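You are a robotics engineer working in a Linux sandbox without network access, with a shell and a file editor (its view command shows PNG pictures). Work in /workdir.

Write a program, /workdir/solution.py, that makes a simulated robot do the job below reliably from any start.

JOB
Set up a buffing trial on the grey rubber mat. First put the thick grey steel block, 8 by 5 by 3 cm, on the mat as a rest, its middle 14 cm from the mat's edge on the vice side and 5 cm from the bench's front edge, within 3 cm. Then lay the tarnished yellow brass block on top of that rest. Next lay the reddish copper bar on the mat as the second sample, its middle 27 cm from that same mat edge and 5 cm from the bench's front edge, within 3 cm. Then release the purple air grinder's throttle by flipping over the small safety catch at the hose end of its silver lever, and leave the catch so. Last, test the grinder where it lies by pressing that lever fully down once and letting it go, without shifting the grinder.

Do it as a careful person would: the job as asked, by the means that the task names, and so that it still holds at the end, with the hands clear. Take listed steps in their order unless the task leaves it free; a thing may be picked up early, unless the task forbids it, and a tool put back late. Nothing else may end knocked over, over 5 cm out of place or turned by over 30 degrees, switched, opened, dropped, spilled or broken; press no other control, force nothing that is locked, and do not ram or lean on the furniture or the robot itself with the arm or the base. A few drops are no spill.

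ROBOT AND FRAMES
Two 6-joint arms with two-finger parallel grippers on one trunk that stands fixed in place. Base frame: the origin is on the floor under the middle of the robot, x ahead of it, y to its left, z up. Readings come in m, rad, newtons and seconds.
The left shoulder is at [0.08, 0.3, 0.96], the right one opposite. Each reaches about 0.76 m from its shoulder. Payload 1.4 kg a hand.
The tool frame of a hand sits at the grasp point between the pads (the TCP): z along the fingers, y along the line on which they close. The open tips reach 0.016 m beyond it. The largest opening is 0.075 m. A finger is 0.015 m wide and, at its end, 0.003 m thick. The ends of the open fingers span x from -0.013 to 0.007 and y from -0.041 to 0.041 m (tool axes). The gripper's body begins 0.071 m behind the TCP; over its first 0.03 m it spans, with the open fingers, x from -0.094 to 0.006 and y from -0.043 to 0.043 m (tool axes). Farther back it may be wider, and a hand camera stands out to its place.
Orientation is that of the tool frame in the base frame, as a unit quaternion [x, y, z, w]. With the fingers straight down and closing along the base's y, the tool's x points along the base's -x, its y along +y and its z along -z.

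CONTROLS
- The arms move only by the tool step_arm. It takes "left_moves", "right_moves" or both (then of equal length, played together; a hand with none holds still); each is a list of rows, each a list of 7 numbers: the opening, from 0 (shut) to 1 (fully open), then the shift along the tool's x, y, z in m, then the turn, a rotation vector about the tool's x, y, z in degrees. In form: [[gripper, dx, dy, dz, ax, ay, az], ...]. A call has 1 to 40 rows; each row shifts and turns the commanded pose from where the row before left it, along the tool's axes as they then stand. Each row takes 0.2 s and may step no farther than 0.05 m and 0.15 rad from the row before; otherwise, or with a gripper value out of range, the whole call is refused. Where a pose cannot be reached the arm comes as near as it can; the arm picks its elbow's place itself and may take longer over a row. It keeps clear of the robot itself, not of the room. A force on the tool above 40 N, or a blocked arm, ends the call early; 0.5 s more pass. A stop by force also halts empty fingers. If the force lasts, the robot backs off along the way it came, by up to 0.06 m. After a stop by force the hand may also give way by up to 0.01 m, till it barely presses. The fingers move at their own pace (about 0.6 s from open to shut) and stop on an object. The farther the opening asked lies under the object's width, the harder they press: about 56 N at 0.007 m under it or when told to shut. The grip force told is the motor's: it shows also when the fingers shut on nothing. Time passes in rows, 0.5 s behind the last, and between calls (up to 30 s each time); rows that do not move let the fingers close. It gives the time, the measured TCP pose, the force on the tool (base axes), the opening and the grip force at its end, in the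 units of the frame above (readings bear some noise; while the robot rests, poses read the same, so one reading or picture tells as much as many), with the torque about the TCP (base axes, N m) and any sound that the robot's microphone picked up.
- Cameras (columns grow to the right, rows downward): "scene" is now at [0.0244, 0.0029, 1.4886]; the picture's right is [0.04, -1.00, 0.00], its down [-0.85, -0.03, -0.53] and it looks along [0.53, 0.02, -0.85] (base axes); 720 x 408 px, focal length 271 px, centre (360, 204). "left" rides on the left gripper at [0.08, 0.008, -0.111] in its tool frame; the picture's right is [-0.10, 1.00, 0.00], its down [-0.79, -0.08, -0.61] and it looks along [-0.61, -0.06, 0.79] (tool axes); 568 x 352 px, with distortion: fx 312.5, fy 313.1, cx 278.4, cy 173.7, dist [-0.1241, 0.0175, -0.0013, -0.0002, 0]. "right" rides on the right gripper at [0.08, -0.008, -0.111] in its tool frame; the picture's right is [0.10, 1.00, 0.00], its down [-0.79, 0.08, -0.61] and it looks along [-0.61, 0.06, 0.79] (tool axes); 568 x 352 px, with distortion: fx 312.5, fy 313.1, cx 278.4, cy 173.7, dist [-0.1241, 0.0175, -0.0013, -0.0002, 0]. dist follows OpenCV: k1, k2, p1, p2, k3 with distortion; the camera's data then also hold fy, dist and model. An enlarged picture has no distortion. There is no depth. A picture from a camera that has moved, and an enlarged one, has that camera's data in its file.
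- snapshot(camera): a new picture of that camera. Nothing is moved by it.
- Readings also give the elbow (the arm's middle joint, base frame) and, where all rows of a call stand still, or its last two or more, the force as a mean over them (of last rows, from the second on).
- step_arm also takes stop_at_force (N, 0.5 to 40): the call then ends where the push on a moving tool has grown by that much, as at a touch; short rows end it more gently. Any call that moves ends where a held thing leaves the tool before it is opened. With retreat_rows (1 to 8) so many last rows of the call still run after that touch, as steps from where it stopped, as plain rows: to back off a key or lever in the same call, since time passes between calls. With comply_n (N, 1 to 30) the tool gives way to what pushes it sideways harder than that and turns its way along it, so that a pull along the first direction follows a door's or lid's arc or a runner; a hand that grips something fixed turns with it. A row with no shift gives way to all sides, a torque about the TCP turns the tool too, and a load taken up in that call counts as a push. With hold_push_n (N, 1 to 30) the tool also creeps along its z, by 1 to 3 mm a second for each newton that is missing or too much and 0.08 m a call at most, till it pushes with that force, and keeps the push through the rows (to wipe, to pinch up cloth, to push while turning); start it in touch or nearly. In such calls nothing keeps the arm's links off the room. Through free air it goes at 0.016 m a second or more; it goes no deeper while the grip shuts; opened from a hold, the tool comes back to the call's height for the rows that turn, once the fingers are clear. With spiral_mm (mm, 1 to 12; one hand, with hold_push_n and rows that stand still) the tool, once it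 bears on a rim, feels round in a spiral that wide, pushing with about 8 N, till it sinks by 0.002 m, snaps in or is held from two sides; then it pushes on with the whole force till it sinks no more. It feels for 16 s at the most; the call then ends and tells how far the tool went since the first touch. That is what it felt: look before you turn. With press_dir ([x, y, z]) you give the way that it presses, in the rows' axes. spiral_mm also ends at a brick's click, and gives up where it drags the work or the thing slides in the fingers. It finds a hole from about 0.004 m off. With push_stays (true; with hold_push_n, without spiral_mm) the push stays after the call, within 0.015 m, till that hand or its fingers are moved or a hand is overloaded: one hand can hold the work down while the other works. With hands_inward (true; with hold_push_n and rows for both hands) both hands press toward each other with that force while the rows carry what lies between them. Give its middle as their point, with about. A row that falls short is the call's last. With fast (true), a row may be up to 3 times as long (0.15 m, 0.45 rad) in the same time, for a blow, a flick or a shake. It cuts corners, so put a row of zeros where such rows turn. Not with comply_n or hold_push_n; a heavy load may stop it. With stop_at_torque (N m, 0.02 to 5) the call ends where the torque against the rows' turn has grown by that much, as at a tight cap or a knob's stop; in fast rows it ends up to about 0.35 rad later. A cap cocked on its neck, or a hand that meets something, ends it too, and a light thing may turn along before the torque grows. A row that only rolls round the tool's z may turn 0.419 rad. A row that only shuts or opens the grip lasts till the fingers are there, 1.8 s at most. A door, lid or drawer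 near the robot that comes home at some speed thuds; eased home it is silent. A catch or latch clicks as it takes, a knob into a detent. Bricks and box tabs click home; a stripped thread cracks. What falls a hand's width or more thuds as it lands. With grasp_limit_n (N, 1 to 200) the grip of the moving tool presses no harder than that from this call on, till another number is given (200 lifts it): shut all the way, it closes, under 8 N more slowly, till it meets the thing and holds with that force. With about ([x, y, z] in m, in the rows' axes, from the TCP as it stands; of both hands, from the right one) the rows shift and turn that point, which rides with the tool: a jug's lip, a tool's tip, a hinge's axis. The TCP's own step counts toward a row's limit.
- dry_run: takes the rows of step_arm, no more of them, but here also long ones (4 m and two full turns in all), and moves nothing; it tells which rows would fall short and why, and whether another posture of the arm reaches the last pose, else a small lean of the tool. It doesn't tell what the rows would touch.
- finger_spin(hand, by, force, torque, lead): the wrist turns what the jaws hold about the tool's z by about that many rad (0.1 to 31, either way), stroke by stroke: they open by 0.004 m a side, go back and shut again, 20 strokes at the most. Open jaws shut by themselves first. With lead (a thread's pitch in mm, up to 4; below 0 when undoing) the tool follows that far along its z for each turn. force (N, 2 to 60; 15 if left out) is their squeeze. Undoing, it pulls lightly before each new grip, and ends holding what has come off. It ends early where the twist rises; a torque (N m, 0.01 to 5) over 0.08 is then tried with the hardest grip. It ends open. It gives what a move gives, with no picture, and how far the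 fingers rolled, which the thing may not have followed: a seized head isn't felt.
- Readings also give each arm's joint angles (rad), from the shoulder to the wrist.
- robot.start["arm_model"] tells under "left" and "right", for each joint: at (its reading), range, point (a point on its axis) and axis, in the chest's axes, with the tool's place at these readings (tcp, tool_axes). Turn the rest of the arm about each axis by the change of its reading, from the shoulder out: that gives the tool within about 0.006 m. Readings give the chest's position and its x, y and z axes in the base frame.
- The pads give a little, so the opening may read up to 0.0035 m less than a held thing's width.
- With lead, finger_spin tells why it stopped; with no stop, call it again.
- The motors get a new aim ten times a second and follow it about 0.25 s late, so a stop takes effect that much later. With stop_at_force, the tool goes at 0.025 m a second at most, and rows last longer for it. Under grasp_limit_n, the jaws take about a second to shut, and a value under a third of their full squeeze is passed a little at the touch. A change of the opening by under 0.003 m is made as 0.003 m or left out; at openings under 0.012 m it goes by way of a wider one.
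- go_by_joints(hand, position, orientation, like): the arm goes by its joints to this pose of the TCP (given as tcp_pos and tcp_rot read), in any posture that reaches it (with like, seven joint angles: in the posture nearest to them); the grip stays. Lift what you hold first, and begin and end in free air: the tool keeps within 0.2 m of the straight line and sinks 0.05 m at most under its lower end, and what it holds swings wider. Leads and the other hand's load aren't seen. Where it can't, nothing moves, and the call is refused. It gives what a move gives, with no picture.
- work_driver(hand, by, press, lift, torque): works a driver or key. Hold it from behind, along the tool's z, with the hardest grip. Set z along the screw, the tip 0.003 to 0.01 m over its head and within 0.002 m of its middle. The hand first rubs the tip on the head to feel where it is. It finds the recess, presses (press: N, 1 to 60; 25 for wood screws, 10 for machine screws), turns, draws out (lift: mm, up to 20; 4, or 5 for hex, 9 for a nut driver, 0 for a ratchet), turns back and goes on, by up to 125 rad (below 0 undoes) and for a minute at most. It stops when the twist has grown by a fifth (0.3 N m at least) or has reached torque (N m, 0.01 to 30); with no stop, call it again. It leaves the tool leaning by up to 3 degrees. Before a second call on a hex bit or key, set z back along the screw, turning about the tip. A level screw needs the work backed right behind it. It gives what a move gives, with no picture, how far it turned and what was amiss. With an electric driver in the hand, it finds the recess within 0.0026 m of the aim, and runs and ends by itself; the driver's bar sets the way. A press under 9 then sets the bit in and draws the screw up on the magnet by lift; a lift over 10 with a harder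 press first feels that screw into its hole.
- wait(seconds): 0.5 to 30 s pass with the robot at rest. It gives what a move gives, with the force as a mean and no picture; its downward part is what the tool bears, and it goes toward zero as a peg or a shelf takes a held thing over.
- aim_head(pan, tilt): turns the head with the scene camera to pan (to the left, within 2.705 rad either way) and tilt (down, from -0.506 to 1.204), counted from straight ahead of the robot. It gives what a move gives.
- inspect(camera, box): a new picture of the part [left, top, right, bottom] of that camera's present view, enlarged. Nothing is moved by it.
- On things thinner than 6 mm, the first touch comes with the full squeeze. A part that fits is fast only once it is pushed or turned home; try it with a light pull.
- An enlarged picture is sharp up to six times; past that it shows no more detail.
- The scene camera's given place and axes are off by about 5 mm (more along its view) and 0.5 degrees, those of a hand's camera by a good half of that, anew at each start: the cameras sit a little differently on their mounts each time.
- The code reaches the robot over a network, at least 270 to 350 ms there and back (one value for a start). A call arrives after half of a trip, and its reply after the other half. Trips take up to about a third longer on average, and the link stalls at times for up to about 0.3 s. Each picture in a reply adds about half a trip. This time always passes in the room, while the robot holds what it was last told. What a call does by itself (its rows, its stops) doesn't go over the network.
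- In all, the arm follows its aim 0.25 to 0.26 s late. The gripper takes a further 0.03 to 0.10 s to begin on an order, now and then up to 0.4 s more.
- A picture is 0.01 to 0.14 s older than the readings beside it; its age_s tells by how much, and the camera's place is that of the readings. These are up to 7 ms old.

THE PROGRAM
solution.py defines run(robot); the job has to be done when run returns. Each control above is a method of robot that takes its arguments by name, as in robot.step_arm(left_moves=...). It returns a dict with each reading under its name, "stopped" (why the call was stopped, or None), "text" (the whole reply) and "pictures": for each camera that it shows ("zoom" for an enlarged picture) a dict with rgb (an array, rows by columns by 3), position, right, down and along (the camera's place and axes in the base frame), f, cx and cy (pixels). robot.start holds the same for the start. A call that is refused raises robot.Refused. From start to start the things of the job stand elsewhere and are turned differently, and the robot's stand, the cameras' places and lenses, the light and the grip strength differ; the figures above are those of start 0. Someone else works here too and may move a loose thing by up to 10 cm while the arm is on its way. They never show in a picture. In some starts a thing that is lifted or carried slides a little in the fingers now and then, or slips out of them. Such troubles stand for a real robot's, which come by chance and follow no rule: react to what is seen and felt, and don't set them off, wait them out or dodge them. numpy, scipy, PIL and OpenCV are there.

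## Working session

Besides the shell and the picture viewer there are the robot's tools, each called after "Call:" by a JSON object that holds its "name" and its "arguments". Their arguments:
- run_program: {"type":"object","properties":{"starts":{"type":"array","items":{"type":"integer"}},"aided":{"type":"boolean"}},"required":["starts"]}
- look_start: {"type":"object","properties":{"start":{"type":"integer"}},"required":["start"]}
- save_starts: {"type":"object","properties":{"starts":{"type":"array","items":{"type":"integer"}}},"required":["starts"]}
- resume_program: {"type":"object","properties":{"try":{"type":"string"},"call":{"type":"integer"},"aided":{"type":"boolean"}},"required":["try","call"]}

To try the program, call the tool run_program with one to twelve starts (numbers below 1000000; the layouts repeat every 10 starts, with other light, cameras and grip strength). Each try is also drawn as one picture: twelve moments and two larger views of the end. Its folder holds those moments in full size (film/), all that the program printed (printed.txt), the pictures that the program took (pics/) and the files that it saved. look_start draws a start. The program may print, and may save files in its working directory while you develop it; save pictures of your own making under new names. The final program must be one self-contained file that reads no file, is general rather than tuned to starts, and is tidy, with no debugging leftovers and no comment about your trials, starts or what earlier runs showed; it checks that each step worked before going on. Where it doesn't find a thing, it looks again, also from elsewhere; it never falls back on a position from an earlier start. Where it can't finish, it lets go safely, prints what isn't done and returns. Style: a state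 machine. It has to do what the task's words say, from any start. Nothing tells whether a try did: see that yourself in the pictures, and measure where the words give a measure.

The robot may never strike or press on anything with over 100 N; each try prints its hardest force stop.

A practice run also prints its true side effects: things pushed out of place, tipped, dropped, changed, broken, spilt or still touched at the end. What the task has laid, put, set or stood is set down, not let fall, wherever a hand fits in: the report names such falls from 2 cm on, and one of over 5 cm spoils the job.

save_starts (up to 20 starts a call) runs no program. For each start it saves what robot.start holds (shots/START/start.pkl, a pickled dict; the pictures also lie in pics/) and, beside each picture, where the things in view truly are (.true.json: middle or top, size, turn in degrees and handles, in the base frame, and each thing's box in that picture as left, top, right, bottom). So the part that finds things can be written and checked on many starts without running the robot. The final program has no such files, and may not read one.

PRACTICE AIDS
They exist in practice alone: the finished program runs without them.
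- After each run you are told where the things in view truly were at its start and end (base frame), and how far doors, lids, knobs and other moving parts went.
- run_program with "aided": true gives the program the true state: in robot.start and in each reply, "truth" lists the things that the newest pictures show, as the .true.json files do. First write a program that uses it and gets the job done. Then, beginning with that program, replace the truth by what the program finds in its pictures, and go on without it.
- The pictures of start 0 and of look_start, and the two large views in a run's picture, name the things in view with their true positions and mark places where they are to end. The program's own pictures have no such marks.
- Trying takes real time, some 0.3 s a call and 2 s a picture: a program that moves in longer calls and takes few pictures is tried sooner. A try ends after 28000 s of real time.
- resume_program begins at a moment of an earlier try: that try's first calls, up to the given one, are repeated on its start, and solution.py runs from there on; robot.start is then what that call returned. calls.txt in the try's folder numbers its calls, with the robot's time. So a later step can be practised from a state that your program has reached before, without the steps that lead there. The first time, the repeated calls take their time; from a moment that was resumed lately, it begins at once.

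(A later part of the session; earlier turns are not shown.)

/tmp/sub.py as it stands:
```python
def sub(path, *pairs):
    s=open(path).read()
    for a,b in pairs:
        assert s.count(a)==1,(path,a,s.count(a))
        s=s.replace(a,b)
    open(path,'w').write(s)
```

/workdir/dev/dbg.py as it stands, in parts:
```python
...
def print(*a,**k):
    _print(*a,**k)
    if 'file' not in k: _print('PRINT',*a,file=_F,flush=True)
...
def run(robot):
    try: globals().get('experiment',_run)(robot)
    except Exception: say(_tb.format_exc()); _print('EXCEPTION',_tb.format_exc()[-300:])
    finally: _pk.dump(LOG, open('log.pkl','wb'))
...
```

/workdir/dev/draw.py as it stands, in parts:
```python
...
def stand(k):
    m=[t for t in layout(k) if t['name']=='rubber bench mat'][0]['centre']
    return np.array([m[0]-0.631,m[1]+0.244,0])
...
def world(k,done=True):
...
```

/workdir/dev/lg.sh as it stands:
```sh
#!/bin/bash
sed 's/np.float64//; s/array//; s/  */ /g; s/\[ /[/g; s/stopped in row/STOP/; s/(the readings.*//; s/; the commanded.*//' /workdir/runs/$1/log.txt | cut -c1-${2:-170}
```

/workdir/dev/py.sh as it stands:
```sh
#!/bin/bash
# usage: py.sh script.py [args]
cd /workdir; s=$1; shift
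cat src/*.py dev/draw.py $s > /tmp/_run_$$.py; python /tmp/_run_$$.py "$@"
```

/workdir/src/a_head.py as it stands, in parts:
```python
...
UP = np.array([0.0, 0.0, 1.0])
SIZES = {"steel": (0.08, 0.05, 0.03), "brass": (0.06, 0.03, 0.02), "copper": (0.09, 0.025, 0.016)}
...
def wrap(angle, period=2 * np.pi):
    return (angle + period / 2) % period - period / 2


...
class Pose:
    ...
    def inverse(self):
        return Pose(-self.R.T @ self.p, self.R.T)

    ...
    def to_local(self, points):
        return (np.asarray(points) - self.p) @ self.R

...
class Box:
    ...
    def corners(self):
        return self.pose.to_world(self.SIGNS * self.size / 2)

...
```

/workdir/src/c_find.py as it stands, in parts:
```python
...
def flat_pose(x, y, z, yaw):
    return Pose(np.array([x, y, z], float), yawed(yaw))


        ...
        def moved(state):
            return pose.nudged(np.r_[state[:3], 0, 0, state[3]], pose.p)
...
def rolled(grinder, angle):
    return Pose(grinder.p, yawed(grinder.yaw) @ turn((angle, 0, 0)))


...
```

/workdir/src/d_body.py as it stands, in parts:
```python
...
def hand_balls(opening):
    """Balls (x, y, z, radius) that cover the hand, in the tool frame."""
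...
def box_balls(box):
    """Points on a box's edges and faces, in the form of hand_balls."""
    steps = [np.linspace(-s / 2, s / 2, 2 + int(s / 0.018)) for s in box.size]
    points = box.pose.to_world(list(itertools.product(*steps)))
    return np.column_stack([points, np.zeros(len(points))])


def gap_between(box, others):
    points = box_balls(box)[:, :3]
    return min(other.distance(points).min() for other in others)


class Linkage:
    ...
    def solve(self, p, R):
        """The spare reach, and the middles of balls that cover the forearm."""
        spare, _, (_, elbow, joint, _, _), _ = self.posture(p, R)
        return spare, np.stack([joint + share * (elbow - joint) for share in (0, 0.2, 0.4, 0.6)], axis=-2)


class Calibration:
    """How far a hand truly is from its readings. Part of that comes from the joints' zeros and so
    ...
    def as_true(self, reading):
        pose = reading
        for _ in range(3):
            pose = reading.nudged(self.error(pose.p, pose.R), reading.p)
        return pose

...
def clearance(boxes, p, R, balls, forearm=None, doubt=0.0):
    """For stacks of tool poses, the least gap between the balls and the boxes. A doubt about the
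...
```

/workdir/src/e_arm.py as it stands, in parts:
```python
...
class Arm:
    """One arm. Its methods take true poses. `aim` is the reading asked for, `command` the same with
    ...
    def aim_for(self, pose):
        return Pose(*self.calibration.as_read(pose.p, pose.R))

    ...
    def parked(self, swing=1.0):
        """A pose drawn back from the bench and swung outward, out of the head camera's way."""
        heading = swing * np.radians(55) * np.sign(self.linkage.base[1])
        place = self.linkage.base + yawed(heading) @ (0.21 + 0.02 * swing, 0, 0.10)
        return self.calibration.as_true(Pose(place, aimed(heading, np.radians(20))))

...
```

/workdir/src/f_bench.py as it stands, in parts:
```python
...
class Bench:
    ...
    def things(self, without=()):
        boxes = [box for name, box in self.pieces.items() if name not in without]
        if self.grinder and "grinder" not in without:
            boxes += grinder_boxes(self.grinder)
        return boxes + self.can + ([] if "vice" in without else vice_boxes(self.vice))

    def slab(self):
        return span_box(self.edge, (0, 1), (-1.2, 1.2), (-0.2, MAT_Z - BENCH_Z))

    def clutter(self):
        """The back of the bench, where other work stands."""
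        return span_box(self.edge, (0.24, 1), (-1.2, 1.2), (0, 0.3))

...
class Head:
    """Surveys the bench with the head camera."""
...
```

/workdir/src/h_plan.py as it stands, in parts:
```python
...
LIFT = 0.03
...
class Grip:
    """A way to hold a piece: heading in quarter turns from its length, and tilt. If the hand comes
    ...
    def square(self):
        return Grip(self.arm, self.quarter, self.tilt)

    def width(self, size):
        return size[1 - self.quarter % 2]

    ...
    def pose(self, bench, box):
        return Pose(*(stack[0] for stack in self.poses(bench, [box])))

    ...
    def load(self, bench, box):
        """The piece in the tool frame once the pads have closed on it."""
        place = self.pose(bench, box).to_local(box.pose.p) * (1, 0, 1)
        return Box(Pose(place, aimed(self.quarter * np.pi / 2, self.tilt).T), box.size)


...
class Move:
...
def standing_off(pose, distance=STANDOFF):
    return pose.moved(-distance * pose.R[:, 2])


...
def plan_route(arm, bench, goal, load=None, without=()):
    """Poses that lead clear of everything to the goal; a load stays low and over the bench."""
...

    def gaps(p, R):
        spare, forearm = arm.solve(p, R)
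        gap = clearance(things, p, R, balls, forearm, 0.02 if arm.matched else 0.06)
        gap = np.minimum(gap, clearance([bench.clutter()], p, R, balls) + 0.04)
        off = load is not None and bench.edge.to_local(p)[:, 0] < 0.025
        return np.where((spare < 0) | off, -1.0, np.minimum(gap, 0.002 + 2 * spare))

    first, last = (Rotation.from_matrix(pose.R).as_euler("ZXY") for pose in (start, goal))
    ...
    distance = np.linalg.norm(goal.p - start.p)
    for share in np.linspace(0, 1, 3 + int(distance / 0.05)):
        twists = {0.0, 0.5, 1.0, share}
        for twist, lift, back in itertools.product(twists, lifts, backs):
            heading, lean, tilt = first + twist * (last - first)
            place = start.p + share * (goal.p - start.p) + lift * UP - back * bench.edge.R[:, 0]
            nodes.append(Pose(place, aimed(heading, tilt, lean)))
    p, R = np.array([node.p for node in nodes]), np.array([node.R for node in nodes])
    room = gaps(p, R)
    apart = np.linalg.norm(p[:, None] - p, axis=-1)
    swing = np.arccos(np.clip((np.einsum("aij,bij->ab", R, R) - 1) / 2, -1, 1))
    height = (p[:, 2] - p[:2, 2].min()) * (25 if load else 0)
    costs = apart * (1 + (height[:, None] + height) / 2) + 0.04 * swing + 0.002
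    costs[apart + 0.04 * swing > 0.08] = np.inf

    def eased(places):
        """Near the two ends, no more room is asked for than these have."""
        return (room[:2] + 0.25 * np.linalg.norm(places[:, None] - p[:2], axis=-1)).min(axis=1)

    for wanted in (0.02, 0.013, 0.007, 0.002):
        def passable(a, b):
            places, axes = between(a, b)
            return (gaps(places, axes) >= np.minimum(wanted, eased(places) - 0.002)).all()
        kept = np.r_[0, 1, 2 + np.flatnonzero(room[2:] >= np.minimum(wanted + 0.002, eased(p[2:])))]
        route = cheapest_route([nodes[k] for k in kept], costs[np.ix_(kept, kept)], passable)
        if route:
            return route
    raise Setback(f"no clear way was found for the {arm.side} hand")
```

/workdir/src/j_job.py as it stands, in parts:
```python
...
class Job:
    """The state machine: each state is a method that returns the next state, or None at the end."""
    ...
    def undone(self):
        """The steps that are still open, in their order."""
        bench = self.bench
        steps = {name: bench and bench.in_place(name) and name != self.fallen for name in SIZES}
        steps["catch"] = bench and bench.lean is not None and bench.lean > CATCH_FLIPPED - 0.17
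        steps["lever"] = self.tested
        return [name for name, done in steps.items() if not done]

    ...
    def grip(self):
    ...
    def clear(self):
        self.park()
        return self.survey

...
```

View /workdir/runs/055_start100/film.png

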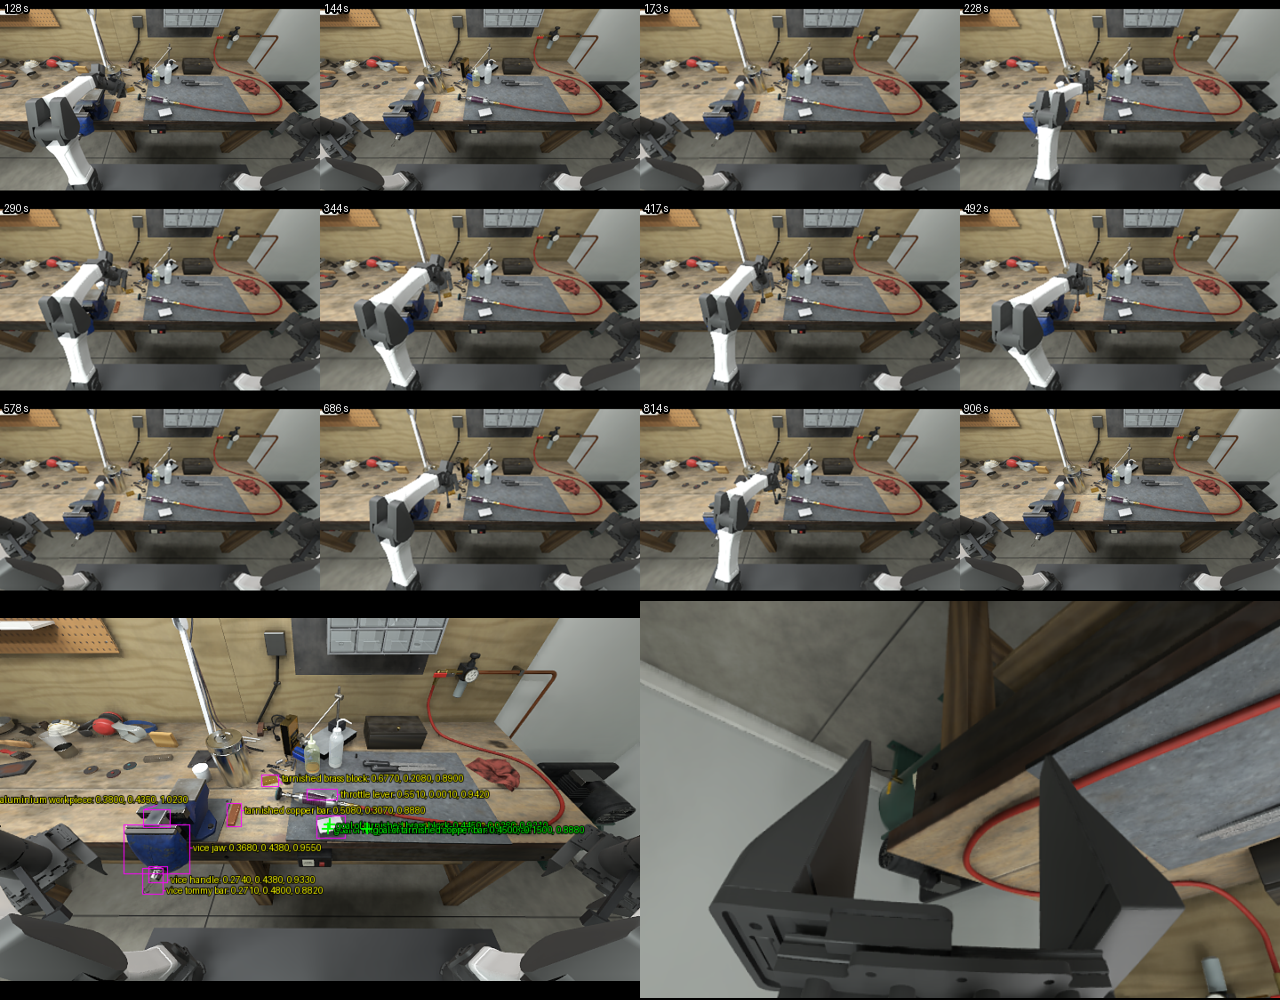

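```bash
cd /workdir; dev/lg.sh 055_start100 200 | sed -n '120,400p' | grep -v "confirm\|MATCH\|REFIND\|close_in<approach\|<park\|set_opening<look\|set_opening<reach" | cut -c1-190 | head -70; sed -n '/^def between/,$p' src/d_body.py; sed -n '/^def grinder_boxes/,/^def /p' src/c_find.py
```

```text
 t491.5 l follow<travel n20 p[539.1 227.7 988.6] lag[-0.4 -1.6 -0.2][0. -0.1 0.1] w75.0 T[629. 239. 890.]
PLAN brass a0 left q 3 t49 s0 l-12 to [49.2 -141.6 48. ] 105 10s
 t508.9 l follow<travel n5 p[579.1 216.6 942.8] lag[0. -1.4 1.5][0. 0.1 -0.1] w75.0 T[629. 239. 890.]
 t519.7 l set_opening<grip n1 p[624. 231.4 903.7] lag[0.6 0.5 1.8][0.1 -0. -0.2] w60.2 T[630. 237. 890.]
 t525.4 l lift<lift n24 p[623.2 228.4 929.8] lag[0.1 -0.6 -1.9][-0. 0.3 -0.2] w60.2 T[628. 238. 915.]
PRINT carry: no clear way was found for the left hand
 t537.6 l follow<travel n4 p[595.7 214.2 954.2] lag[-0.4 -1.5 -3.8][0.1 0.3 0. ] w60.2 T[601. 224. 940.]
LOAD d20 [-3.1 -0.8 1.1] [0. 4. 0.] 0.78
 t543.1 l close_in<sink n7 p[628.3 231. 940.1] lag[0.9 -0.3 3.5][-0.2 -0.3 -0.1] w60.2 T[633. 238. 927.]
 t545.0 l close_in<sink n3 p[626.4 228.8 919.5] lag[0.5 -1.3 0.1][-0.2 -0.3 0. ] w60.2 T[632. 239. 907.]
 t547.8 l relax<lay n10 p[630.7 229.9 907.5] lag[3.6 -1.1 5.7][-0.3 -1.2 0.1] w60.2 T[636. 239. 895.]
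 t549.9 l set_opening<let_go n1 p[630.6 229.5 908.5] lag[3.5 -1.5 6.7][-0.3 -1.4 0.2] w75.0 T[637. 236. 890.]
 t558.8 l follow<travel n21 p[198.6 478. 1057.4] lag[-0.1 -0.3 1.4][0. -0.2 -0.2] w75.0 T[637. 236. 890.]
SURVEY d22 12s edge [400.5 109.8 880. ] -0.7 vice [1.2 321.1 -0. ] grinder (([159. , -89.3, 29. ]), '77 roll -1 lean -12') steel[49.4 -141.6 23. ]-75 brass[237.2 122.8 10. ]-65 copper[107.1 
PLAN brass a0 left q 3 t49 s0 l-12 to [49.4 -141.6 48. ] 105 13s
 t584.5 l follow<travel n18 p[570.3 224.2 1007.9] lag[1.7 -1.7 2.8][-0.2 -0. -0.1] w75.0 T[637. 236. 890.]
PLAN brass a0 left q 3 t45 s0 l-12 to [49.4 -141.6 48. ] 105 9s
 t600.4 l follow<travel n6 p[588.3 218.2 945. ] lag[-0.8 0.3 0.3][-0.1 0. -0. ] w75.0 T[637. 236. 890.]
 t611.3 l close_in<settle n1 p[630.9 228. 902. ] lag[-0.1 -1.6 0.8][-0.3 0.1 -0.2] w75.0 T[637. 236. 890.]
 t613.1 l set_opening<grip n1 p[630.4 228.9 901.4] lag[-0.6 -0.7 0.2][-0.2 0.3 -0.2] w60.8 T[637. 235. 890.]
 t618.8 l lift<lift n24 p[631.2 224.8 935.3] lag[-0.1 -1.5 3.2][0.1 0.2 -0.3] w60.8 T[637. 235. 923.]
PRINT carry: no clear way was found for the left hand
 t628.3 l follow<travel n4 p[605.7 212.8 958.6] lag[0. -1.1 -1.9][-0.2 0.3 -0. ] w60.8 T[612. 224. 947.]
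LOAD d25 [-0.2 -0.1 5.2] [-0. -1. 0.] 0.67
 t634.3 l close_in<sink n8 p[632.8 226.4 932.6] lag[0.9 -1.2 2.2][-0.3 -0.2 -0.2] w60.8 T[640. 234. 920.]
 t635.9 l close_in<sink n3 p[630.8 226.6 915.8] lag[-0.1 -1. -0.4][-0.3 -0.1 -0.2] w60.8 T[638. 235. 903.]
 t638.8 l relax<lay n10 p[637.3 225.7 907.8] lag[4.5 -1.6 10.1][-0.7 -1.7 0. ] w60.7 T[645. 234. 895.]
 t640.9 l set_opening<let_go n1 p[637.4 224.8 908.8] lag[4.6 -2.5 11.1][-0.7 -1.8 0. ] w74.6 T[646. 232. 890.]
 t649.4 l follow<travel n20 p[198.5 480.5 1060.2] lag[-0.4 2.1 3.1][0.1 -0.1 0.1] w74.6 T[646. 232. 890.]
SURVEY d27 11s edge [400.5 109.8 880. ] -0.7 vice [1.2 321.1 -0. ] grinder (([159. , -89.3, 29. ]), '77 roll -1 lean -12') steel[49.5 -141.7 23. ]-75 brass[246.6 118.3 10. ]-65 copper[107. 1
PLAN brass a0 left q 3 t49 s0 l-12 to [49.5 -141.7 48. ] 105 9s
 t669.6 l follow<travel n19 p[556.8 198.7 992. ] lag[-2.6 -3.2 3.2][0.1 0.3 -0.3] w74.6 T[646. 232. 890.]
PLAN brass a0 left q 3 t49 s0 l-12 to [49.5 -141.7 48. ] 105 11s
 t688.8 l follow<travel n7 p[595.6 209.5 942.7] lag[0.1 -2.5 1.4][-0. -0.1 -0.1] w74.6 T[646. 232. 890.]
 t698.9 l set_opening<grip n1 p[639.4 223.2 902.4] lag[-0.1 -1.3 2.7][-0.4 0.1 -0.1] w60.6 T[646. 231. 890.]
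 t704.4 l lift<lift n23 p[639.5 220.4 930.4] lag[-1. -1.4 -1.3][0.1 0.4 -0.2] w60.6 T[645. 234. 917.]
PRINT carry: no clear way was found for the left hand
 t714.2 l follow<travel n4 p[612.4 206.4 957.2] lag[-0.8 -2.3 -0.8][-0.1 0.3 -0.2] w60.6 T[618. 220. 944.]
LOAD d30 [-2.8 -0.5 0.5] [-0. -4.5 -0. ] 0.74
 t720.6 l close_in<sink n8 p[644.5 222.6 937.5] lag[-0.2 -2.1 3.1][0. -0.1 -0.1] w60.6 T[651. 230. 924.]
 t722.3 l close_in<sink n3 p[643.9 223.2 921.8] lag[-0. -1.3 1.4][-0.2 -0.1 -0.2] w60.6 T[651. 230. 909.]
 t725.4 l relax<lay n11 p[647. 221.5 907.6] lag[2.4 -2. 6.2][-0.6 -1.1 -0.1] w60.6 T[654. 231. 895.]
 t727.6 l set_opening<let_go n1 p[647.1 221.3 908.9] lag[2.5 -2.3 7.5][-0.5 -1.3 -0.1] w74.6 T[655. 228. 890.]
 t736.9 l follow<travel n22 p[197.5 476. 1059.1] lag[-1.5 -2.2 2. ][-0.2 0.5 -0.4] w74.6 T[655. 228. 890.]
SURVEY d32 11s edge [400.5 109.8 880. ] -0.7 vice [1.2 321.1 -0. ] grinder (([159. , -89.3, 29. ]), '77 roll -1 lean -12') steel[49.2 -141.7 23. ]-75 brass[255.9 115.3 10. ]-65 copper[107.1 
PLAN brass a0 left q 3 t53 s0 l-12 to [49.2 -141.7 48. ] 105 14s
 t763.6 l follow<travel n20 p[551.9 166.5 999.2] lag[0.7 0. 3.6][-0. 0. -0.1] w74.6 T[655. 228. 890.]
PLAN brass a0 left q 3 t49 s0 l-12 to [49.2 -141.7 48. ] 105 14s
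 t784.5 l follow<travel n6 p[603.8 206.7 943.6] lag[-1.3 -0.5 2.3][-0.2 -0.1 0.1] w74.6 T[655. 228. 890.]
 t794.6 l set_opening<grip n1 p[648.9 221.2 903.1] lag[-1.1 -0.8 2. ][-0.3 0.2 -0.3] w60.4 T[656. 228. 890.]
 t800.3 l lift<lift n24 p[648.2 218.6 931.8] lag[-0.9 -0.7 0.2][0.1 0.4 -0.1] w60.4 T[654. 231. 918.]
PRINT carry: no clear way was found for the left hand
 t814.0 l follow<travel n4 p[620.1 204. 956.2] lag[-2. -1.7 -1.9][-0.1 0.6 -0.2] w60.4 T[626. 216. 942.]
LOAD d35 [-1.8 -0.4 1.1] [0. 2.4 0. ] 0.72
 t820.1 l close_in<sink n7 p[654.3 220.4 938.1] lag[0.6 -0.9 3.7][-0.2 -0.1 -0.3] w60.4 T[659. 227. 925.]
 t821.8 l close_in<sink n3 p[651.7 219.6 920.7] lag[0.9 -1. 1.9][-0.2 -0.1 -0.4] w60.4 T[657. 227. 907.]
 t824.9 l relax<lay n11 p[657. 217.9 908.1] lag[5.7 -2.7 8.4][-0.9 -1.8 0. ] w60.2 T[663. 226. 895.]
 t827.0 l set_opening<let_go n1 p[657.3 217.4 909. ] lag[6. -3.2 9.3][-1. -2. -0.] w75.0 T[664. 223. 890.]
 t836.5 l follow<travel n22 p[201.7 479.4 1055.1] lag[0.4 -0. -2.1][-0.4 0.2 -0.2] w75.0 T[663. 224. 890.]
SURVEY d37 9s edge [400.5 109.8 880. ] -0.7 vice [1.2 321.1 -0. ] grinder (([159. , -89.3, 29. ]), '78 roll -1 lean -12') steel[49.3 -141.5 23. ]-75 brass[263.8 110.8 10. ]-66 copper[107.1 1
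PLAN brass a0 left q 3 t53 s0 l-12 to [49.3 -141.5 48. ] 105 11s
 t859.4 l follow<travel n21 p[572.6 190.9 1020.5] lag[0.4 -1. 3.1][-0.2 0.2 0. ] w75.0 T[663. 224. 890.]
PLAN brass a0 left q 3 t53 s0 l-12 to [49.3 -141.5 48. ] 105 12s
 t877.6 l follow<travel n4 p[610.6 202.1 930.7] lag[1.1 -0.9 -7. ][0.1 0.7 -0.2] w75.0 T[663. 224. 890.]
 t888.1 l set_opening<grip n1 p[661.7 222.8 911.1] lag[4.7 6.8 9.5][0.3 -1.6 1.1] w0.0 T[677. 208. 890.]
PRINT grip: the brass is not in the hand
 t889.4 l relax<recover n2 p[661.9 220.8 911.2] lag[4.9 4.8 9.6][-0.1 -1.6 0.5] w0.0 T[677. 208. 890.]
 t890.9 l set_opening<let_go n1 p[657.8 219.1 905.4] lag[1. 3.1 3.6][-0.3 -0.1 0.1] w75.0 T[677. 208. 890.]
 t900.1 l follow<travel n22 p[198.7 472. 1054.8] lag[0.9 -0.1 1.5][-0.1 -0. -0.1] w75.0 T[677. 208. 890.]
SURVEY d40 12s edge [400.5 109.8 880. ] -0.7 vice [1.2 321.1 -0. ] grinder (([159. , -89.3, 29. ]), '77 roll -1 lean -12') steel[49.2 -141.6 23. ]-75 brass[278.1 95.3 10. ]-69 copper[107. 19
def between(a, b, step=0.012, swing=0.07):
    """Evenly spaced poses from a (left out) to b, as stacks of places and axes."""
    spin = turn_vector(b.R @ a.R.T)
    count = int(np.ceil(max(np.linalg.norm(b.p - a.p) / step, np.linalg.norm(spin) / swing, 1)))
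    shares = np.arange(1, count + 1)[:, None] / count
    return a.p + shares * (b.p - a.p), turn(shares * spin) @ a.R


def cheapest_route(nodes, costs, passable):
    """The cheapest way from nodes[0] to nodes[1], straightened; legs are tested once they are wanted."""
    costs, tested = costs.copy(), set()
    for _ in range(120):
        total, before = dijkstra(costs, indices=0, return_predecessors=True)
        if not np.isfinite(total[1]):
            return None
        order = [1]
        while order[0] != 0:
            order.insert(0, before[order[0]])
        legs = set(zip(order, order[1:]))
        blocked = {(a, b) for a, b in legs - tested if not passable(nodes[a], nodes[b])}
        tested |= legs - blocked
        for a, b in blocked:
            costs[a, b] = np.inf
        if not blocked:
            ahead, route = [nodes[k] for k in order], []
            while len(ahead) > 1:
                reach = next(k for k in range(len(ahead) - 1, 0, -1) if k == 1 or passable(ahead[0], ahead[k]))
                ahead = ahead[reach:]
                route.append(ahead[0])
            return route
    return None

def grinder_boxes(grinder):
    """Body, lever, catch, spindle, disc and the first stretch of the hose. The disc gets a wider
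    berth, since a touch there sets the grinder rolling."""
    return [span_box(grinder, *bounds) for bounds in (
        ((-0.082, 0.078), (-0.021, 0.021), (-0.02, 0.02)),
        ((-0.077, 0.03), (-0.008, 0.008), (0.02, 0.043)),
        ((-0.07, -0.04), (-0.006, 0.006), (0.02, 0.052)),
        ((0.078, 0.12), (-0.01, 0.01), (-0.01, 0.01)),
        ((0.118, 0.146), (-0.029, 0.029), (-0.026, 0.028)),
        ((-0.33, -0.082), (-0.012, 0.012), (-0.02, 0.011)))]


def vice_outline(_):
```

```bash
cd /workdir; cat src/e_arm.py
```

```text
# ---------------------------------------------------------------- moving an arm

class Setback(Exception):
    """A step did not go as planned; the state machine looks again and retries."""


class Arm:
    """One arm. Its methods take true poses. `aim` is the reading asked for, `command` the same with
    allowances for friction and for `push`."""

    FLEX = 0.055  # the share of the arm's give that its readings miss

    def __init__(self, robot, side):
        self.robot, self.side = robot, side
        self.linkage = Linkage(robot.start["arm_model"][side], np.array(robot.start["chest position"]))
        self.calibration, self.mount = Calibration(self.linkage), np.zeros(3)
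        self.matched = self.halted = False
        self.take(robot.start)
        self.opening = self.width
        self.resume()

    def resume(self):
        """Goes on from where the arm was halted."""
        self.aim = self.command = self.reading
        self.push, self.sliding = np.zeros(3), np.zeros(6)

    def take(self, reply):
        def of(key):
            return np.array(reply[f"{self.side}_{key}"], float)
        self.reading = Pose(of("tcp_pos"), Rotation.from_quat(of("tcp_rot")).as_matrix())
        self.width = float(of("width"))
        self.clicked = any(line.startswith("heard") and "click" in line for line in reply.get("text", "").splitlines())

    @property
    def flexed(self):
        return self.linkage.braced(self.reading, -self.FLEX * self.push)

    @property
    def pose(self):
        return self.calibration.as_true(self.flexed)

    @property
    def tip(self):
        return self.pose.to_world(TIP)

    def aim_for(self, pose):
        return Pose(*self.calibration.as_read(pose.p, pose.R))

    def solve(self, p, R):
        return self.linkage.solve(*self.calibration.as_read(p, R))

    def rows(self, aims, pushes):
        """The rows for these aims and pushes, each with the state that it leaves the arm in.
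        The allowance for friction is changed over gradually, lest the arm jump."""
        last, former, turning, sliding = self.command, self.aim, self.sliding, self.sliding
        waiting = list(zip(aims, pushes))
        while waiting or np.abs(turning - sliding).max() > 0.01:
            aim, push = waiting.pop(0) if waiting else (former, pushes[-1])
            turning, former = self.linkage.sliding(turning, former, aim), aim
            sliding = sliding + np.clip(turning - sliding, -0.5, 0.5)
            braced = self.linkage.braced(aim, push * (1 + self.FLEX), sliding)
            for command in map(Pose, *between(last, braced, 0.045, 0.14)):
                step, last = last.inverse() @ command, command
                row = [self.opening / FULL_OPENING, *step.p.tolist(), *np.degrees(turn_vector(step.R)).tolist()]
                yield row, (command, aim, push, sliding)

    def play(self, aims, pushes=None, **options):
        """Goes through these aims, exerting one push (N) at each or else the present one."""
        steps = list(self.rows(aims, [self.push] * len(aims) if pushes is None else pushes))
        for first in range(0, len(steps), 40):
            rows, states = zip(*steps[first:first + 40])
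            try:
                reply = self.robot.step_arm(**{f"{self.side}_moves": list(rows)}, **options)
            except self.robot.Refused as refusal:
                raise Setback(f"a move was refused: {refusal}") from refusal
            self.take(reply)
            if reply["stopped"]:
                self.halted = True
                self.resume()
                raise Setback(f"the {self.side} arm was {reply['stopped']}")
            short = re.search(r"out of reach.*?row (\d+)", reply["text"])
            played = int(short[1]) if short else len(rows)
            self.command, self.aim, self.push, self.sliding = states[played - 1]
            if played < len(rows) and np.linalg.norm(self.aim.p - aims[-1].p) > 0.01:
                raise Setback(f"the {self.side} arm cannot reach that far")

    def follow(self, route, step=0.025):
        """Moves through true poses in free air, easing in and out of each leg. A hand that rests
        far from its aim shows that a stop has left the command elsewhere than reckoned."""
        drift = self.aim.inverse() @ self.reading
        astray = np.linalg.norm(drift.p) > 0.015 or np.linalg.norm(turn_vector(drift.R)) > 0.05
        if self.halted and astray and not self.push.any():
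            self.resume()
        aims, last = [], self.aim
        for pose in route:
            goal = self.aim_for(pose)
            spin = turn_vector(goal.R @ last.R.T)
            size = max(np.linalg.norm(goal.p - last.p) / step, np.linalg.norm(spin) / min(0.12, 5 * step))
            paces = np.ones(max(1, int(np.ceil(size + 0.8 * (size > 1)))))
            paces[[0, -1]] = 0.6 if len(paces) > 2 else 1
            for share in np.cumsum(paces) / paces.sum():
                aims.append(Pose(last.p + share * (goal.p - last.p), turn(share * spin) @ last.R))
            last = goal
        self.play(aims)

    def aims_toward(self, goal, gain, step):
        lack = self.flexed.step_to(self.aim_for(goal))
        return list(map(Pose, *between(self.aim, self.aim.nudged(gain * lack, self.aim.p), step, 0.04)))

    def close_in(self, goal, gain=1.0, step=0.005, **options):
        """Moves on by what the readings still lack of the goal, which works off the joints' lag.
        An overshoot shows that the allowance for friction is too large."""
        lack = goal.p - self.pose.p
        self.play(self.aims_toward(goal, gain, step), **options)
        size = np.linalg.norm(lack)
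        if size < 0.012 and (self.pose.p - goal.p) @ lack > 0.002 * size:
            self.linkage.drag = max(0.4, 0.8 * self.linkage.drag)

    def check_near(self, goal):
        if np.linalg.norm(goal.p - self.pose.p) > 0.03:
            raise Setback(f"the {self.side} hand does not get where it is sent")

    def settle(self, goal, within=0.0015, tries=3):
        for _ in range(tries):
            self.check_near(goal)
            if np.linalg.norm(goal.p - self.pose.p) > within:
                self.close_in(goal, 0.8)

    def approach(self, contact, back=(0.03, 0.008)):
        """Goes in along the fingers, feeling for anything in the way."""
        for distance in back:
            self.close_in(contact.moved(-distance * contact.R[:, 2]), stop_at_force=25)
        self.close_in(contact, stop_at_force=25)
        self.settle(contact, tries=2)

    def lift(self, level, height, weight):
        """Takes up a load's weight and raises it, all in one call: a call that ends with much
        push on a load that still touches counts as blocked."""
        count = 3 + int(weight / 0.7)
        rising = between(self.aim, self.aim_for(level.moved(0.004 * UP)), 1, 0.012)
        aims = list(map(Pose, *rising))
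        aims += [aims[-1]] * (count - len(aims))
        pushes = list(np.linspace(self.push, weight * UP, len(aims) + 1)[1:])
        aims += [aims[-1].moved(z * UP) for z in np.linspace(0, height - 0.004, 7)[1:]]
        self.play(aims, pushes + [weight * UP] * 6)

    def sink(self, contact, heights):
        """Closes in on these heights over the contact. Each step leads well downward, since a laden
        arm that sticks in a small correction counts as blocked."""
        for height in heights:
            goal = contact.moved(min(height, self.pose.p[2] - contact.p[2] - 0.009) * UP)
            self.close_in(goal, step=0.006)
            self.check_near(goal)

    def bear_down(self, poses, forces):
        """Goes through true poses, pressing down with one force (N) at each."""
        self.play([self.aim_for(pose) for pose in poses], np.outer(forces, -UP))

    def relax(self, aims=()):
        """Goes through these aims, then lets the push die away; so a load comes to rest softly."""
        shares = 1 - np.linspace(0, 1, 3 + int(np.linalg.norm(self.push) / 0.8))[1:] ** 1.5
        self.play([*aims] + [aims[-1] if aims else self.aim] * len(shares),
                  np.outer(np.r_[np.ones(len(aims)), shares], self.push))

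    def lower(self):
        """Goes down until the load is borne by something."""
        for _ in range(12):
            height = self.pose.p[2]
            self.play([self.aim.moved(-z * UP) for z in (0.004, 0.008, 0.012, 0.016)])
            if height - self.pose.p[2] < 0.004:
                return

    def rest(self):
        """Waits until the hand has stopped swinging."""
        for _ in range(4):
            before = self.reading.p
            self.take(self.robot.wait(seconds=0.5))
            if np.linalg.norm(self.reading.p - before) < 0.001:
                return

    def set_opening(self, opening):
        self.opening = float(np.clip(opening, 0, FULL_OPENING))
        self.play([self.aim])

    def parked(self, swing=1.0):
        """A pose drawn back from the bench and swung outward, out of the head camera's way."""
        heading = swing * np.radians(55) * np.sign(self.linkage.base[1])
        place = self.linkage.base + yawed(heading) @ (0.21 + 0.02 * swing, 0, 0.10)
        return self.calibration.as_true(Pose(place, aimed(heading, np.radians(20))))

    def withdraw(self):
        """The first move, before anything is known: straight back from the bench, up, then aside."""
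        self.set_opening(0.03)
        ahead = self.parked(0.0)
        back = Pose(np.array([ahead.p[0], *self.pose.p[1:]]), self.pose.R)
        self.follow([back, Pose(np.array([*back.p[:2], ahead.p[2]]), ahead.R), self.parked(0.5), self.parked()])
```

```bash
cd /workdir; cat > /tmp/t12.py <<'E'
b,arms=world(0,False); arm=arms[0]
b.pieces['steel']=Box(flat_pose(.445,-.026,.903,np.radians(-75)),b.pieces['steel'].size)
n='brass'; src=b.pieces[n]=Box(flat_pose(.619,.244,.89,np.radians(116)),b.pieces[n].size)
arm.calibration.flaws[6:]=np.r_[np.array([1.2,-3.7,-7.3])/1000,np.radians([-.7,1.1,-.4])]
g=Grip(arm,3,np.radians(45),0,np.radians(-12)); load=g.load(b,src)
level=src.pose@load.pose.inverse()
arm.reading=arm.aim_for(level.moved(LIFT*UP)); arm.width=0.0605; arm.matched=True
tgt=Box(flat_pose(.445,-.026,.928,np.radians(105)),src.size)
goal=standing_off(g.square().pose(b,tgt).moved(LIFT*UP),0.04)
balls=np.vstack([hand_balls(arm.width),box_balls(load)]); things=b.things((n,))+[b.slab()]
def rep(P):
    sp,fa=arm.solve(P.p[None],P.R[None]); gs=[clearance([t],P.p[None],P.R[None],balls,fa,0.02)[0] for t in things]
    print(np.round(P.p,3),'spare %.3f'%sp[0],'gap %.3f [%d]'%(min(gs),np.argmin(gs)),'clutter %.3f'%clearance([b.clutter()],P.p[None],P.R[None],balls)[0])
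rep(arm.pose); rep(goal)
try:
    for P in plan_route(arm,b,goal,load,(n,)): rep(P)
except Setback as e: print(e)
for dz in (0,.02,.04,.06):
    for dx,dy in ((0,0),(-.03,0),(-.03,-.03),(0,-.03),(-.06,0),(-.06,-.05)): rep(arm.pose.moved(np.array([dx,dy,dz])))
E
dev/py.sh /tmp/t12.py
```

```text
[0.612 0.24  0.933] spare 0.064 gap 0.021 [20] clutter -0.021
[ 0.414 -0.034  0.992] spare 0.043 gap 0.050 [0] clutter 0.060
no clear way was found for the left hand
[0.612 0.24  0.933] spare 0.064 gap 0.021 [20] clutter -0.021
[0.582 0.24  0.933] spare 0.090 gap 0.021 [6] clutter 0.009
[0.582 0.21  0.933] spare 0.082 gap 0.002 [6] clutter 0.009
[0.612 0.21  0.933] spare 0.056 gap 0.008 [6] clutter -0.021
[0.552 0.24  0.933] spare 0.116 gap 0.021 [6] clutter 0.039
[0.552 0.19  0.933] spare 0.100 gap -0.010 [6] clutter 0.039
[0.612 0.24  0.953] spare 0.055 gap 0.030 [9] clutter -0.021
[0.582 0.24  0.953] spare 0.081 gap 0.036 [6] clutter 0.009
[0.582 0.21  0.953] spare 0.073 gap 0.011 [6] clutter 0.009
[0.612 0.21  0.953] spare 0.048 gap 0.017 [6] clutter -0.021
[0.552 0.24  0.953] spare 0.106 gap 0.033 [6] clutter 0.039
[0.552 0.19  0.953] spare 0.090 gap -0.006 [6] clutter 0.039
[0.612 0.24  0.973] spare 0.046 gap 0.035 [9] clutter -0.021
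[0.582 0.24  0.973] spare 0.071 gap 0.042 [6] clutter 0.009
[0.582 0.21  0.973] spare 0.063 gap 0.017 [6] clutter 0.009
[0.612 0.21  0.973] spare 0.038 gap 0.021 [6] clutter -0.021
[0.552 0.24  0.973] spare 0.096 gap 0.037 [6] clutter 0.039
[0.552 0.19  0.973] spare 0.080 gap 0.012 [6] clutter 0.039
[0.612 0.24  0.993] spare 0.036 gap 0.043 [9] clutter -0.021
[0.582 0.24  0.993] spare 0.061 gap 0.052 [6] clutter 0.009
[0.582 0.21  0.993] spare 0.053 gap 0.034 [6] clutter 0.009
[0.612 0.21  0.993] spare 0.029 gap 0.037 [6] clutter -0.021
[0.552 0.24  0.993] spare 0.085 gap 0.048 [6] clutter 0.039
[0.552 0.19  0.993] spare 0.070 gap 0.032 [6] clutter 0.039
```

```bash
cd /workdir; PYTHONPATH=/tmp python - <<'E'
from sub import sub
sub('src/h_plan.py',
('''    def gaps(p, R):
        spare, forearm = arm.solve(p, R)
        gap = clearance(things, p, R, balls, forearm, 0.02 if arm.matched else 0.06)
        gap = np.minimum(gap, clearance([bench.clutter()], p, R, balls) + 0.04)
        off = load is not None and bench.edge.to_local(p)[:, 0] < 0.025
        return np.where((spare < 0) | off, -1.0, np.minimum(gap, 0.002 + 2 * spare))
''','''    def margins(p, R):
        """For each pose: to the things, to the back of the bench, to the end of the reach, to the front edge."""
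        spare, forearm = arm.solve(p, R)
        inside = bench.edge.to_local(p + R @ load.pose.p)[:, 0] - 0.012 if load else np.ones(len(p))
        return np.column_stack([clearance(things, p, R, balls, forearm, 0.02 if arm.matched else 0.06),
                                clearance([bench.clutter()], p, R, balls) + 0.04, 0.002 + 2 * spare, inside])
'''),
('    room = gaps(p, R)\n','    room = margins(p, R)\n'),
('''        return (room[:2] + 0.25 * np.linalg.norm(places[:, None] - p[:2], axis=-1)).min(axis=1)
''','''        return (room[:2] + 0.25 * np.linalg.norm(places[:, None] - p[:2], axis=-1)[..., None]).min(axis=1)
'''),
('(gaps(places, axes) >=','(margins(places, axes) >='),
('''        kept = np.r_[0, 1, 2 + np.flatnonzero(room[2:] >= np.minimum(wanted + 0.002, eased(p[2:])))]
''','''        kept = np.r_[0, 1, 2 + np.flatnonzero((room[2:] >= np.minimum(wanted + 0.002, eased(p[2:]))).all(axis=1))]
'''))
E
dev/py.sh /tmp/t12.py | head -8; cat dev/t_plan.py; cat dev/t_moved.py
```

```text
[0.612 0.24  0.933] spare 0.064 gap 0.021 [20] clutter -0.021
[ 0.414 -0.034  0.992] spare 0.043 gap 0.050 [0] clutter 0.060
[0.612 0.206 0.981] spare 0.047 gap 0.023 [6] clutter -0.013
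[0.562 0.172 0.988] spare 0.074 gap 0.027 [6] clutter 0.036
[ 0.414 -0.034  0.992] spare 0.043 gap 0.050 [0] clutter 0.060
[0.612 0.24  0.933] spare 0.064 gap 0.021 [20] clutter -0.021
[0.582 0.24  0.933] spare 0.090 gap 0.021 [6] clutter 0.009
[0.582 0.21  0.933] spare 0.082 gap 0.002 [6] clutter 0.009
for k in range(10):
  b,arms=world(k,False)
  out=[]
  for name in SIZES:
    for it in range(3):
        t=time.time(); m=plan_move(b,arms,arms,name,0); g=m.grip
        c=(best_pick(b,name,g.square())[0],grip_costs(b,name,g.square(),[m.target])[0])
        b.pieces[name]=m.target
        out.append(f"{name[0]}:{g.arm.side[0]}q{g.quarter} t{np.degrees(g.tilt):.0f} s{np.degrees(g.skew):.0f} l{np.degrees(g.lean):.0f}{'N' if g.slack<0.01 else ''} c{c[0]:.0f}+{c[1]:.0f}"+('' if b.in_place(name) else ' R')+f" {time.time()-t:.0f}s")
        if b.in_place(name): break
  print(k,*out,sep=' | ')
import copy
def cases(k,count,seed=0):
    rng=np.random.default_rng(100*seed+k); b,arms=world(k,False); o=stand(k)
    for name in SIZES:
        n=0
        while n<count:
            a=rng.uniform(0,2*np.pi); d=rng.uniform(0.04,0.10); s=b.pieces[name]
            box=Box(flat_pose(s.pose.p[0]+d*np.cos(a),s.pose.p[1]+d*np.sin(a),0,s.pose.yaw+rng.uniform(-.3,.3)),s.size)
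            lv=b.level(box.corners())
            if np.ptp(lv): continue
            box.pose.p[2]=lv[0]+s.size[2]/2
            pts=box_balls(box)[:,:3]
            if min(x.distance(pts).min() for x in b.things((name,)))<0.005: continue
            if np.linalg.norm(pts[:,:2]-(0.7+o[0],0.34+o[1]),axis=1).min()<0.064: continue
            if b.edge.to_local(pts)[:,0].min()<0.0: continue
            n+=1; c=copy.deepcopy(b); c.pieces[name]=box
            yield name,c,arms
        for it in range(3):
            b.pieces[name]=plan_move(b,arms,arms,name,0).target
            if b.in_place(name): break
def solve(name,b,arms):
    out=[]
    for it in range(4):
        m=plan_move(b,arms,arms,name,0); g=m.grip
        out.append(f"{m.name[0]}:{g.arm.side[0]}q{g.quarter} t{np.degrees(g.tilt):.0f} s{np.degrees(g.skew):.0f} l{np.degrees(g.lean):.0f} c{grip_costs(b,m.name,g,[m.source])[0]:.0f}")
        b.pieces[m.name]=m.target
        if b.in_place(name): return out
    raise Setback('loops')
if __name__=='__main__' and len(sys.argv)>2:
  for k in map(int,sys.argv[2:]):
    for i,(name,b,arms) in enumerate(cases(k,int(sys.argv[1]))):
        s=b.pieces[name]; pts=box_balls(s)[:,:3]
        gaps={n:x.distance(pts).min() for n,x in b.pieces.items() if n!=name}
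        gaps['vice']=min(x.distance(pts).min() for x in vice_boxes(b.vice)); gaps['grinder']=min(x.distance(pts).min() for x in grinder_boxes(b.grinder))
        near=min(gaps,key=gaps.get)
        head=f"{k}.{i} {name} {b.edge.to_local(s.pose.p)[0]*1000:.0f},{b.edge.to_local(s.pose.p)[1]*1000:.0f} yaw {np.degrees(wrap(s.pose.yaw,np.pi)):.0f} {near} {gaps[near]*1000:.0f}"
        try: print('ok  ',head,*solve(name,b,arms),flush=True)
        except Setback as e: print('FAIL',head,e,flush=True)
```

```bash
cd /workdir; cat > dev/t_sim.py <<'E'
import copy, inspect as _in
LOG=[]; GAPS={}
def _play(self,aims,pushes=None,**o):
    job=JOB[0]; names=[f.function for f in _in.stack(0)[1:6]]
    if 'travel' in names or 'park' in names:
        P=[self.calibration.as_true(a) for a in aims]; p=np.array([a.p for a in P]); R=np.array([a.R for a in P])
        balls=hand_balls(self.width); wo=()
        if job.load: balls=np.vstack([balls,box_balls(job.load)]); wo=(job.move.name,)
        if 'travel' in names:
            sp,fa=self.solve(p,R); g=clearance(job.bench.things(wo)+[job.bench.slab()],p,R,balls,fa).min()
            k=[n for n in names if n in('look_out','reach','carry','park','come_over')][0]
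            GAPS[k]=min(GAPS.get(k,1),g); GAPS['spare']=min(GAPS.get('spare',1),sp.min())
    self.reading=self.aim=self.command=aims[-1]
    if pushes is not None: self.push=np.array(pushes[-1])
    self.width=self.opening or (job.move.grip.width(job.load.size) if job.load else 0.003)
    self.clicked=True
Arm.play=_play; Arm.rest=lambda s:None
class _V:
    def hide(s,*a): pass
hand_view=lambda arm:_V()
refind_load=lambda arm,view,load:load
def match_hand(arm,view,bench,focus,without=()):
    arm.matched=True; arm.calibration.flaws=arm.true_flaws.copy(); return True
refind_piece=lambda view,bench,name,*a: bench.pieces[name]
JOB=[None]
class SimJob(Job):
    ROUNDS=16
    def __init__(s,b,arms,rng,moves):
        rb=arms[0].robot; rb.Refused=KeyError
        H=Head.__init__; Head.__init__=lambda s,r:None; Job.__init__(s,rb); Head.__init__=H
        s.bench=b; s.moves=moves; JOB[0]=s
        for a in s.arms:
            a.true_flaws=0.7*rng.normal(size=12)*np.r_[Calibration.PRIOR[:6],Calibration.PRIOR[6:]*.5]
            a.reading=a.aim=a.command=a.aim_for(a.parked())
    def begin(s): return s.survey
    def survey(s):
        todo=s.undone()
        if todo and todo[0] in s.moves: s.moves.pop(todo[0])(s.bench)
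        return s.choose
    def sight_grinder(s,focus): match_hand(s.arm,0,0,0)
    def let_go(s):
        m=s.move; LOG.append(m.name[0]+'D'*m.dragged+m.grip.arm.side[0]); return Job.let_go(s)
    def drag(s):
        if not s.load: LOG.append(s.move.name[0]+'H')
        return Job.drag(s)
def shove(name,rng,o):
    def act(b):
        s=b.pieces[name]
        for _ in range(500):
            a=rng.uniform(0,2*np.pi); d=rng.uniform(0.04,0.10)
            box=Box(flat_pose(s.pose.p[0]+d*np.cos(a),s.pose.p[1]+d*np.sin(a),0,s.pose.yaw+rng.uniform(-.35,.35)),s.size)
            lv=b.level(box.corners())
            if np.ptp(lv): continue
            box.pose.p[2]=lv[0]+s.size[2]/2
            if gap_between(box,b.things((name,)))<0.005 or b.edge.to_local(box.corners())[:,0].min()<0.0: continue
            b.pieces[name]=box; q=b.edge.to_local(box.pose.p)*1000
            LOG.append(f"[{name}>{q[0]:.0f},{q[1]:.0f},{np.degrees(wrap(box.pose.yaw,np.pi)):.0f}]"); return
    return act
def case(seed):
    rng=np.random.default_rng(seed); k=seed%10; b,arms=world(k,False); LOG.clear(); GAPS.clear()
    moves={}
    if seed>=10:
        n=list(SIZES)[seed//10%3]; moves[n]=shove(n,rng,stand(k))
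    if seed>=1000:
        roll=np.radians(rng.uniform(-35,35)); 
        def act(b): b.grinder=rolled(b.grinder,roll); LOG.append('[roll %.0f]'%np.degrees(roll))
        moves={'catch':act}
    return SimJob(b,arms,rng,moves)
if __name__=='__main__' and len(sys.argv)>2:
    import builtins; pr=builtins.print
    for seed in range(*map(int,sys.argv[1:])):
        job=case(seed); t=time.time(); print=lambda *a:LOG.append('<'+' '.join(map(str,a))[:60]+'>')
        job.run(); pr(seed,*LOG,'|',*[f'{k[:4]}{v*1000:.0f}' for k,v in GAPS.items() if v<0.007],'%.0fs'%(time.time()-t),flush=True)
E
cat dev/py.sh; sed -n '/^def rolled/,/^def grinder_outline/p' src/c_find.py | head -70; timeout 500 dev/py.sh dev/t_sim.py 0 4
```

```text
#!/bin/bash
# usage: py.sh script.py [args]
cd /workdir; s=$1; shift
cat src/*.py dev/draw.py $s > /tmp/_run_$$.py; python /tmp/_run_$$.py "$@"
def rolled(grinder, angle):
    return Pose(grinder.p, yawed(grinder.yaw) @ turn((angle, 0, 0)))


def righted(grinder, share=1.0):
    """Where the grinder would lie if it rolled this share of the way until its lever is on top."""
    roll = np.arctan2(grinder.R[2, 1], grinder.R[2, 2])
    return rolled(grinder, (1 - share) * roll).moved(yawed(grinder.yaw)[:, 1] * (AXIS_Z - MAT_Z) * share * roll)


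def catch_frame(grinder, lean):
    """On the catch's hinge, with z along the catch."""
    return grinder @ Pose(CATCH_PIVOT, turn((0, lean, 0)))


def lever_frame(grinder, angle):
    """On the lever's top near its free end, with z square to it, when it is pressed by this angle."""
    spot = Pose(np.array([0.019, 0.0, 0.042]) - LEVER_PIVOT, turn((0, -0.11, 0)))
    return grinder @ Pose(LEVER_PIVOT, turn((0, angle, 0))) @ spot


def find_roll(view, grinder, grey):
    """The grinder turned about its axis until the lever's edges and its bare face fit the picture."""
    face = [(x, y, z) for x, z in np.linspace(LEVER_TOP[0], LEVER_TOP[2], 12) for y in (-0.004, 0, 0.004)]

    def score(angle):
        pose = rolled(grinder, angle)
        lines, _ = lever_outline(pose.to_local(view.pose.p))
        ends = view.project(pose.to_world(lines))
        normals = unit(ends[:, 1] - ends[:, 0])[:, ::-1] * (-1, 1)
        slopes = view.slope_across(np.linspace(ends[:, 0], ends[:, 1], 12), normals).mean(axis=0)
        purple = likeness(sample(view.tones, view.project(pose.to_world(face))), "purple", grey).mean()
        return np.sqrt(np.linalg.norm(slopes, axis=-1)).mean() * (1 - purple) * (1 - 0.2 * abs(angle))
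    angles = np.radians(np.arange(-50, 50, 0.25))
    return rolled(grinder, angles[ndimage.gaussian_filter1d([score(angle) for angle in angles], 3).argmax()])


def find_lean(view, grinder):
    """The catch's lean, from the edges of its two wire legs; None if they do not show."""
    legs = np.linspace([(0, -0.0045, 0.003), (0, 0.0045, 0.003)], [(0, -0.004, 0.021), (0, 0.004, 0.021)], 14)
    leans, shifts = np.radians(np.arange(-24, 62)), np.linspace(-0.003, 0.003, 13)
    widths = np.linspace(-0.0012, 0.0012, 5) * view.f / view.pose.to_local(grinder.p)[2]
    scores = []
    for lean in leans:
        pixels = view.project(catch_frame(grinder, lean).to_world(legs) + shifts[:, None, None, None] * grinder.R[:, 0])
        normals = unit(pixels[0, -1] - pixels[0, 0])[:, ::-1] * (-1, 1)
        slopes = [np.linalg.norm(view.slope_across(pixels + width * normals, normals), axis=-1) for width in widths]
        scores.append(np.sqrt(np.mean(slopes, axis=0)).mean(axis=(1, 2)) * (1 - 0.05 * (shifts / 0.003) ** 2))
    scores = ndimage.gaussian_filter(scores, 1).max(axis=1)
    return leans[scores.argmax()] if scores.max() > 0.21 else None


def find_sleeve(view, bench, grey):
    """The purple sleeve's rough pose, with x pointing away from the red hose; None unless both show."""
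    xs, ys = np.arange(0.0, 0.45, 0.001), np.arange(-0.6, 0.3, 0.001)
    grid = level_grid(bench.moved((AXIS_Z - BENCH_Z) * UP), xs, ys)
    pixels = view.project(grid)
    tones = sample(view.tones, pixels)
    purple = (tones[..., 1] - grey[0] > 0.1) & (tones[..., 2] - grey[1] < -0.07) & view.shows(pixels)
    labels, count = ndimage.label(ndimage.binary_opening(ndimage.binary_closing(purple, iterations=4), iterations=4))
    if not count:
        return None
    points = grid[labels == 1 + np.argmax(np.bincount(labels.ravel())[1:])]
    if not 1500 < len(points) < 8000:
        return None
    axis = np.linalg.svd(points - points.mean(axis=0), full_matrices=False)[2][0]
    reds = []
    for sign in (1, -1):
        frame = Pose(points.mean(axis=0), yawed(np.arctan2(sign * axis[1], sign * axis[0])))
        behind = level_grid(frame, np.arange(-0.26, -0.15, 0.002), np.arange(-0.05, 0.05, 0.002))
0 sl bl cl <All done.> | 33s
1 sl bH bl cl cr <All done.> | 70s
2 sl bl cl <All done.> | 32s
3 sl bH bl cl cr <All done.> | 81s
```

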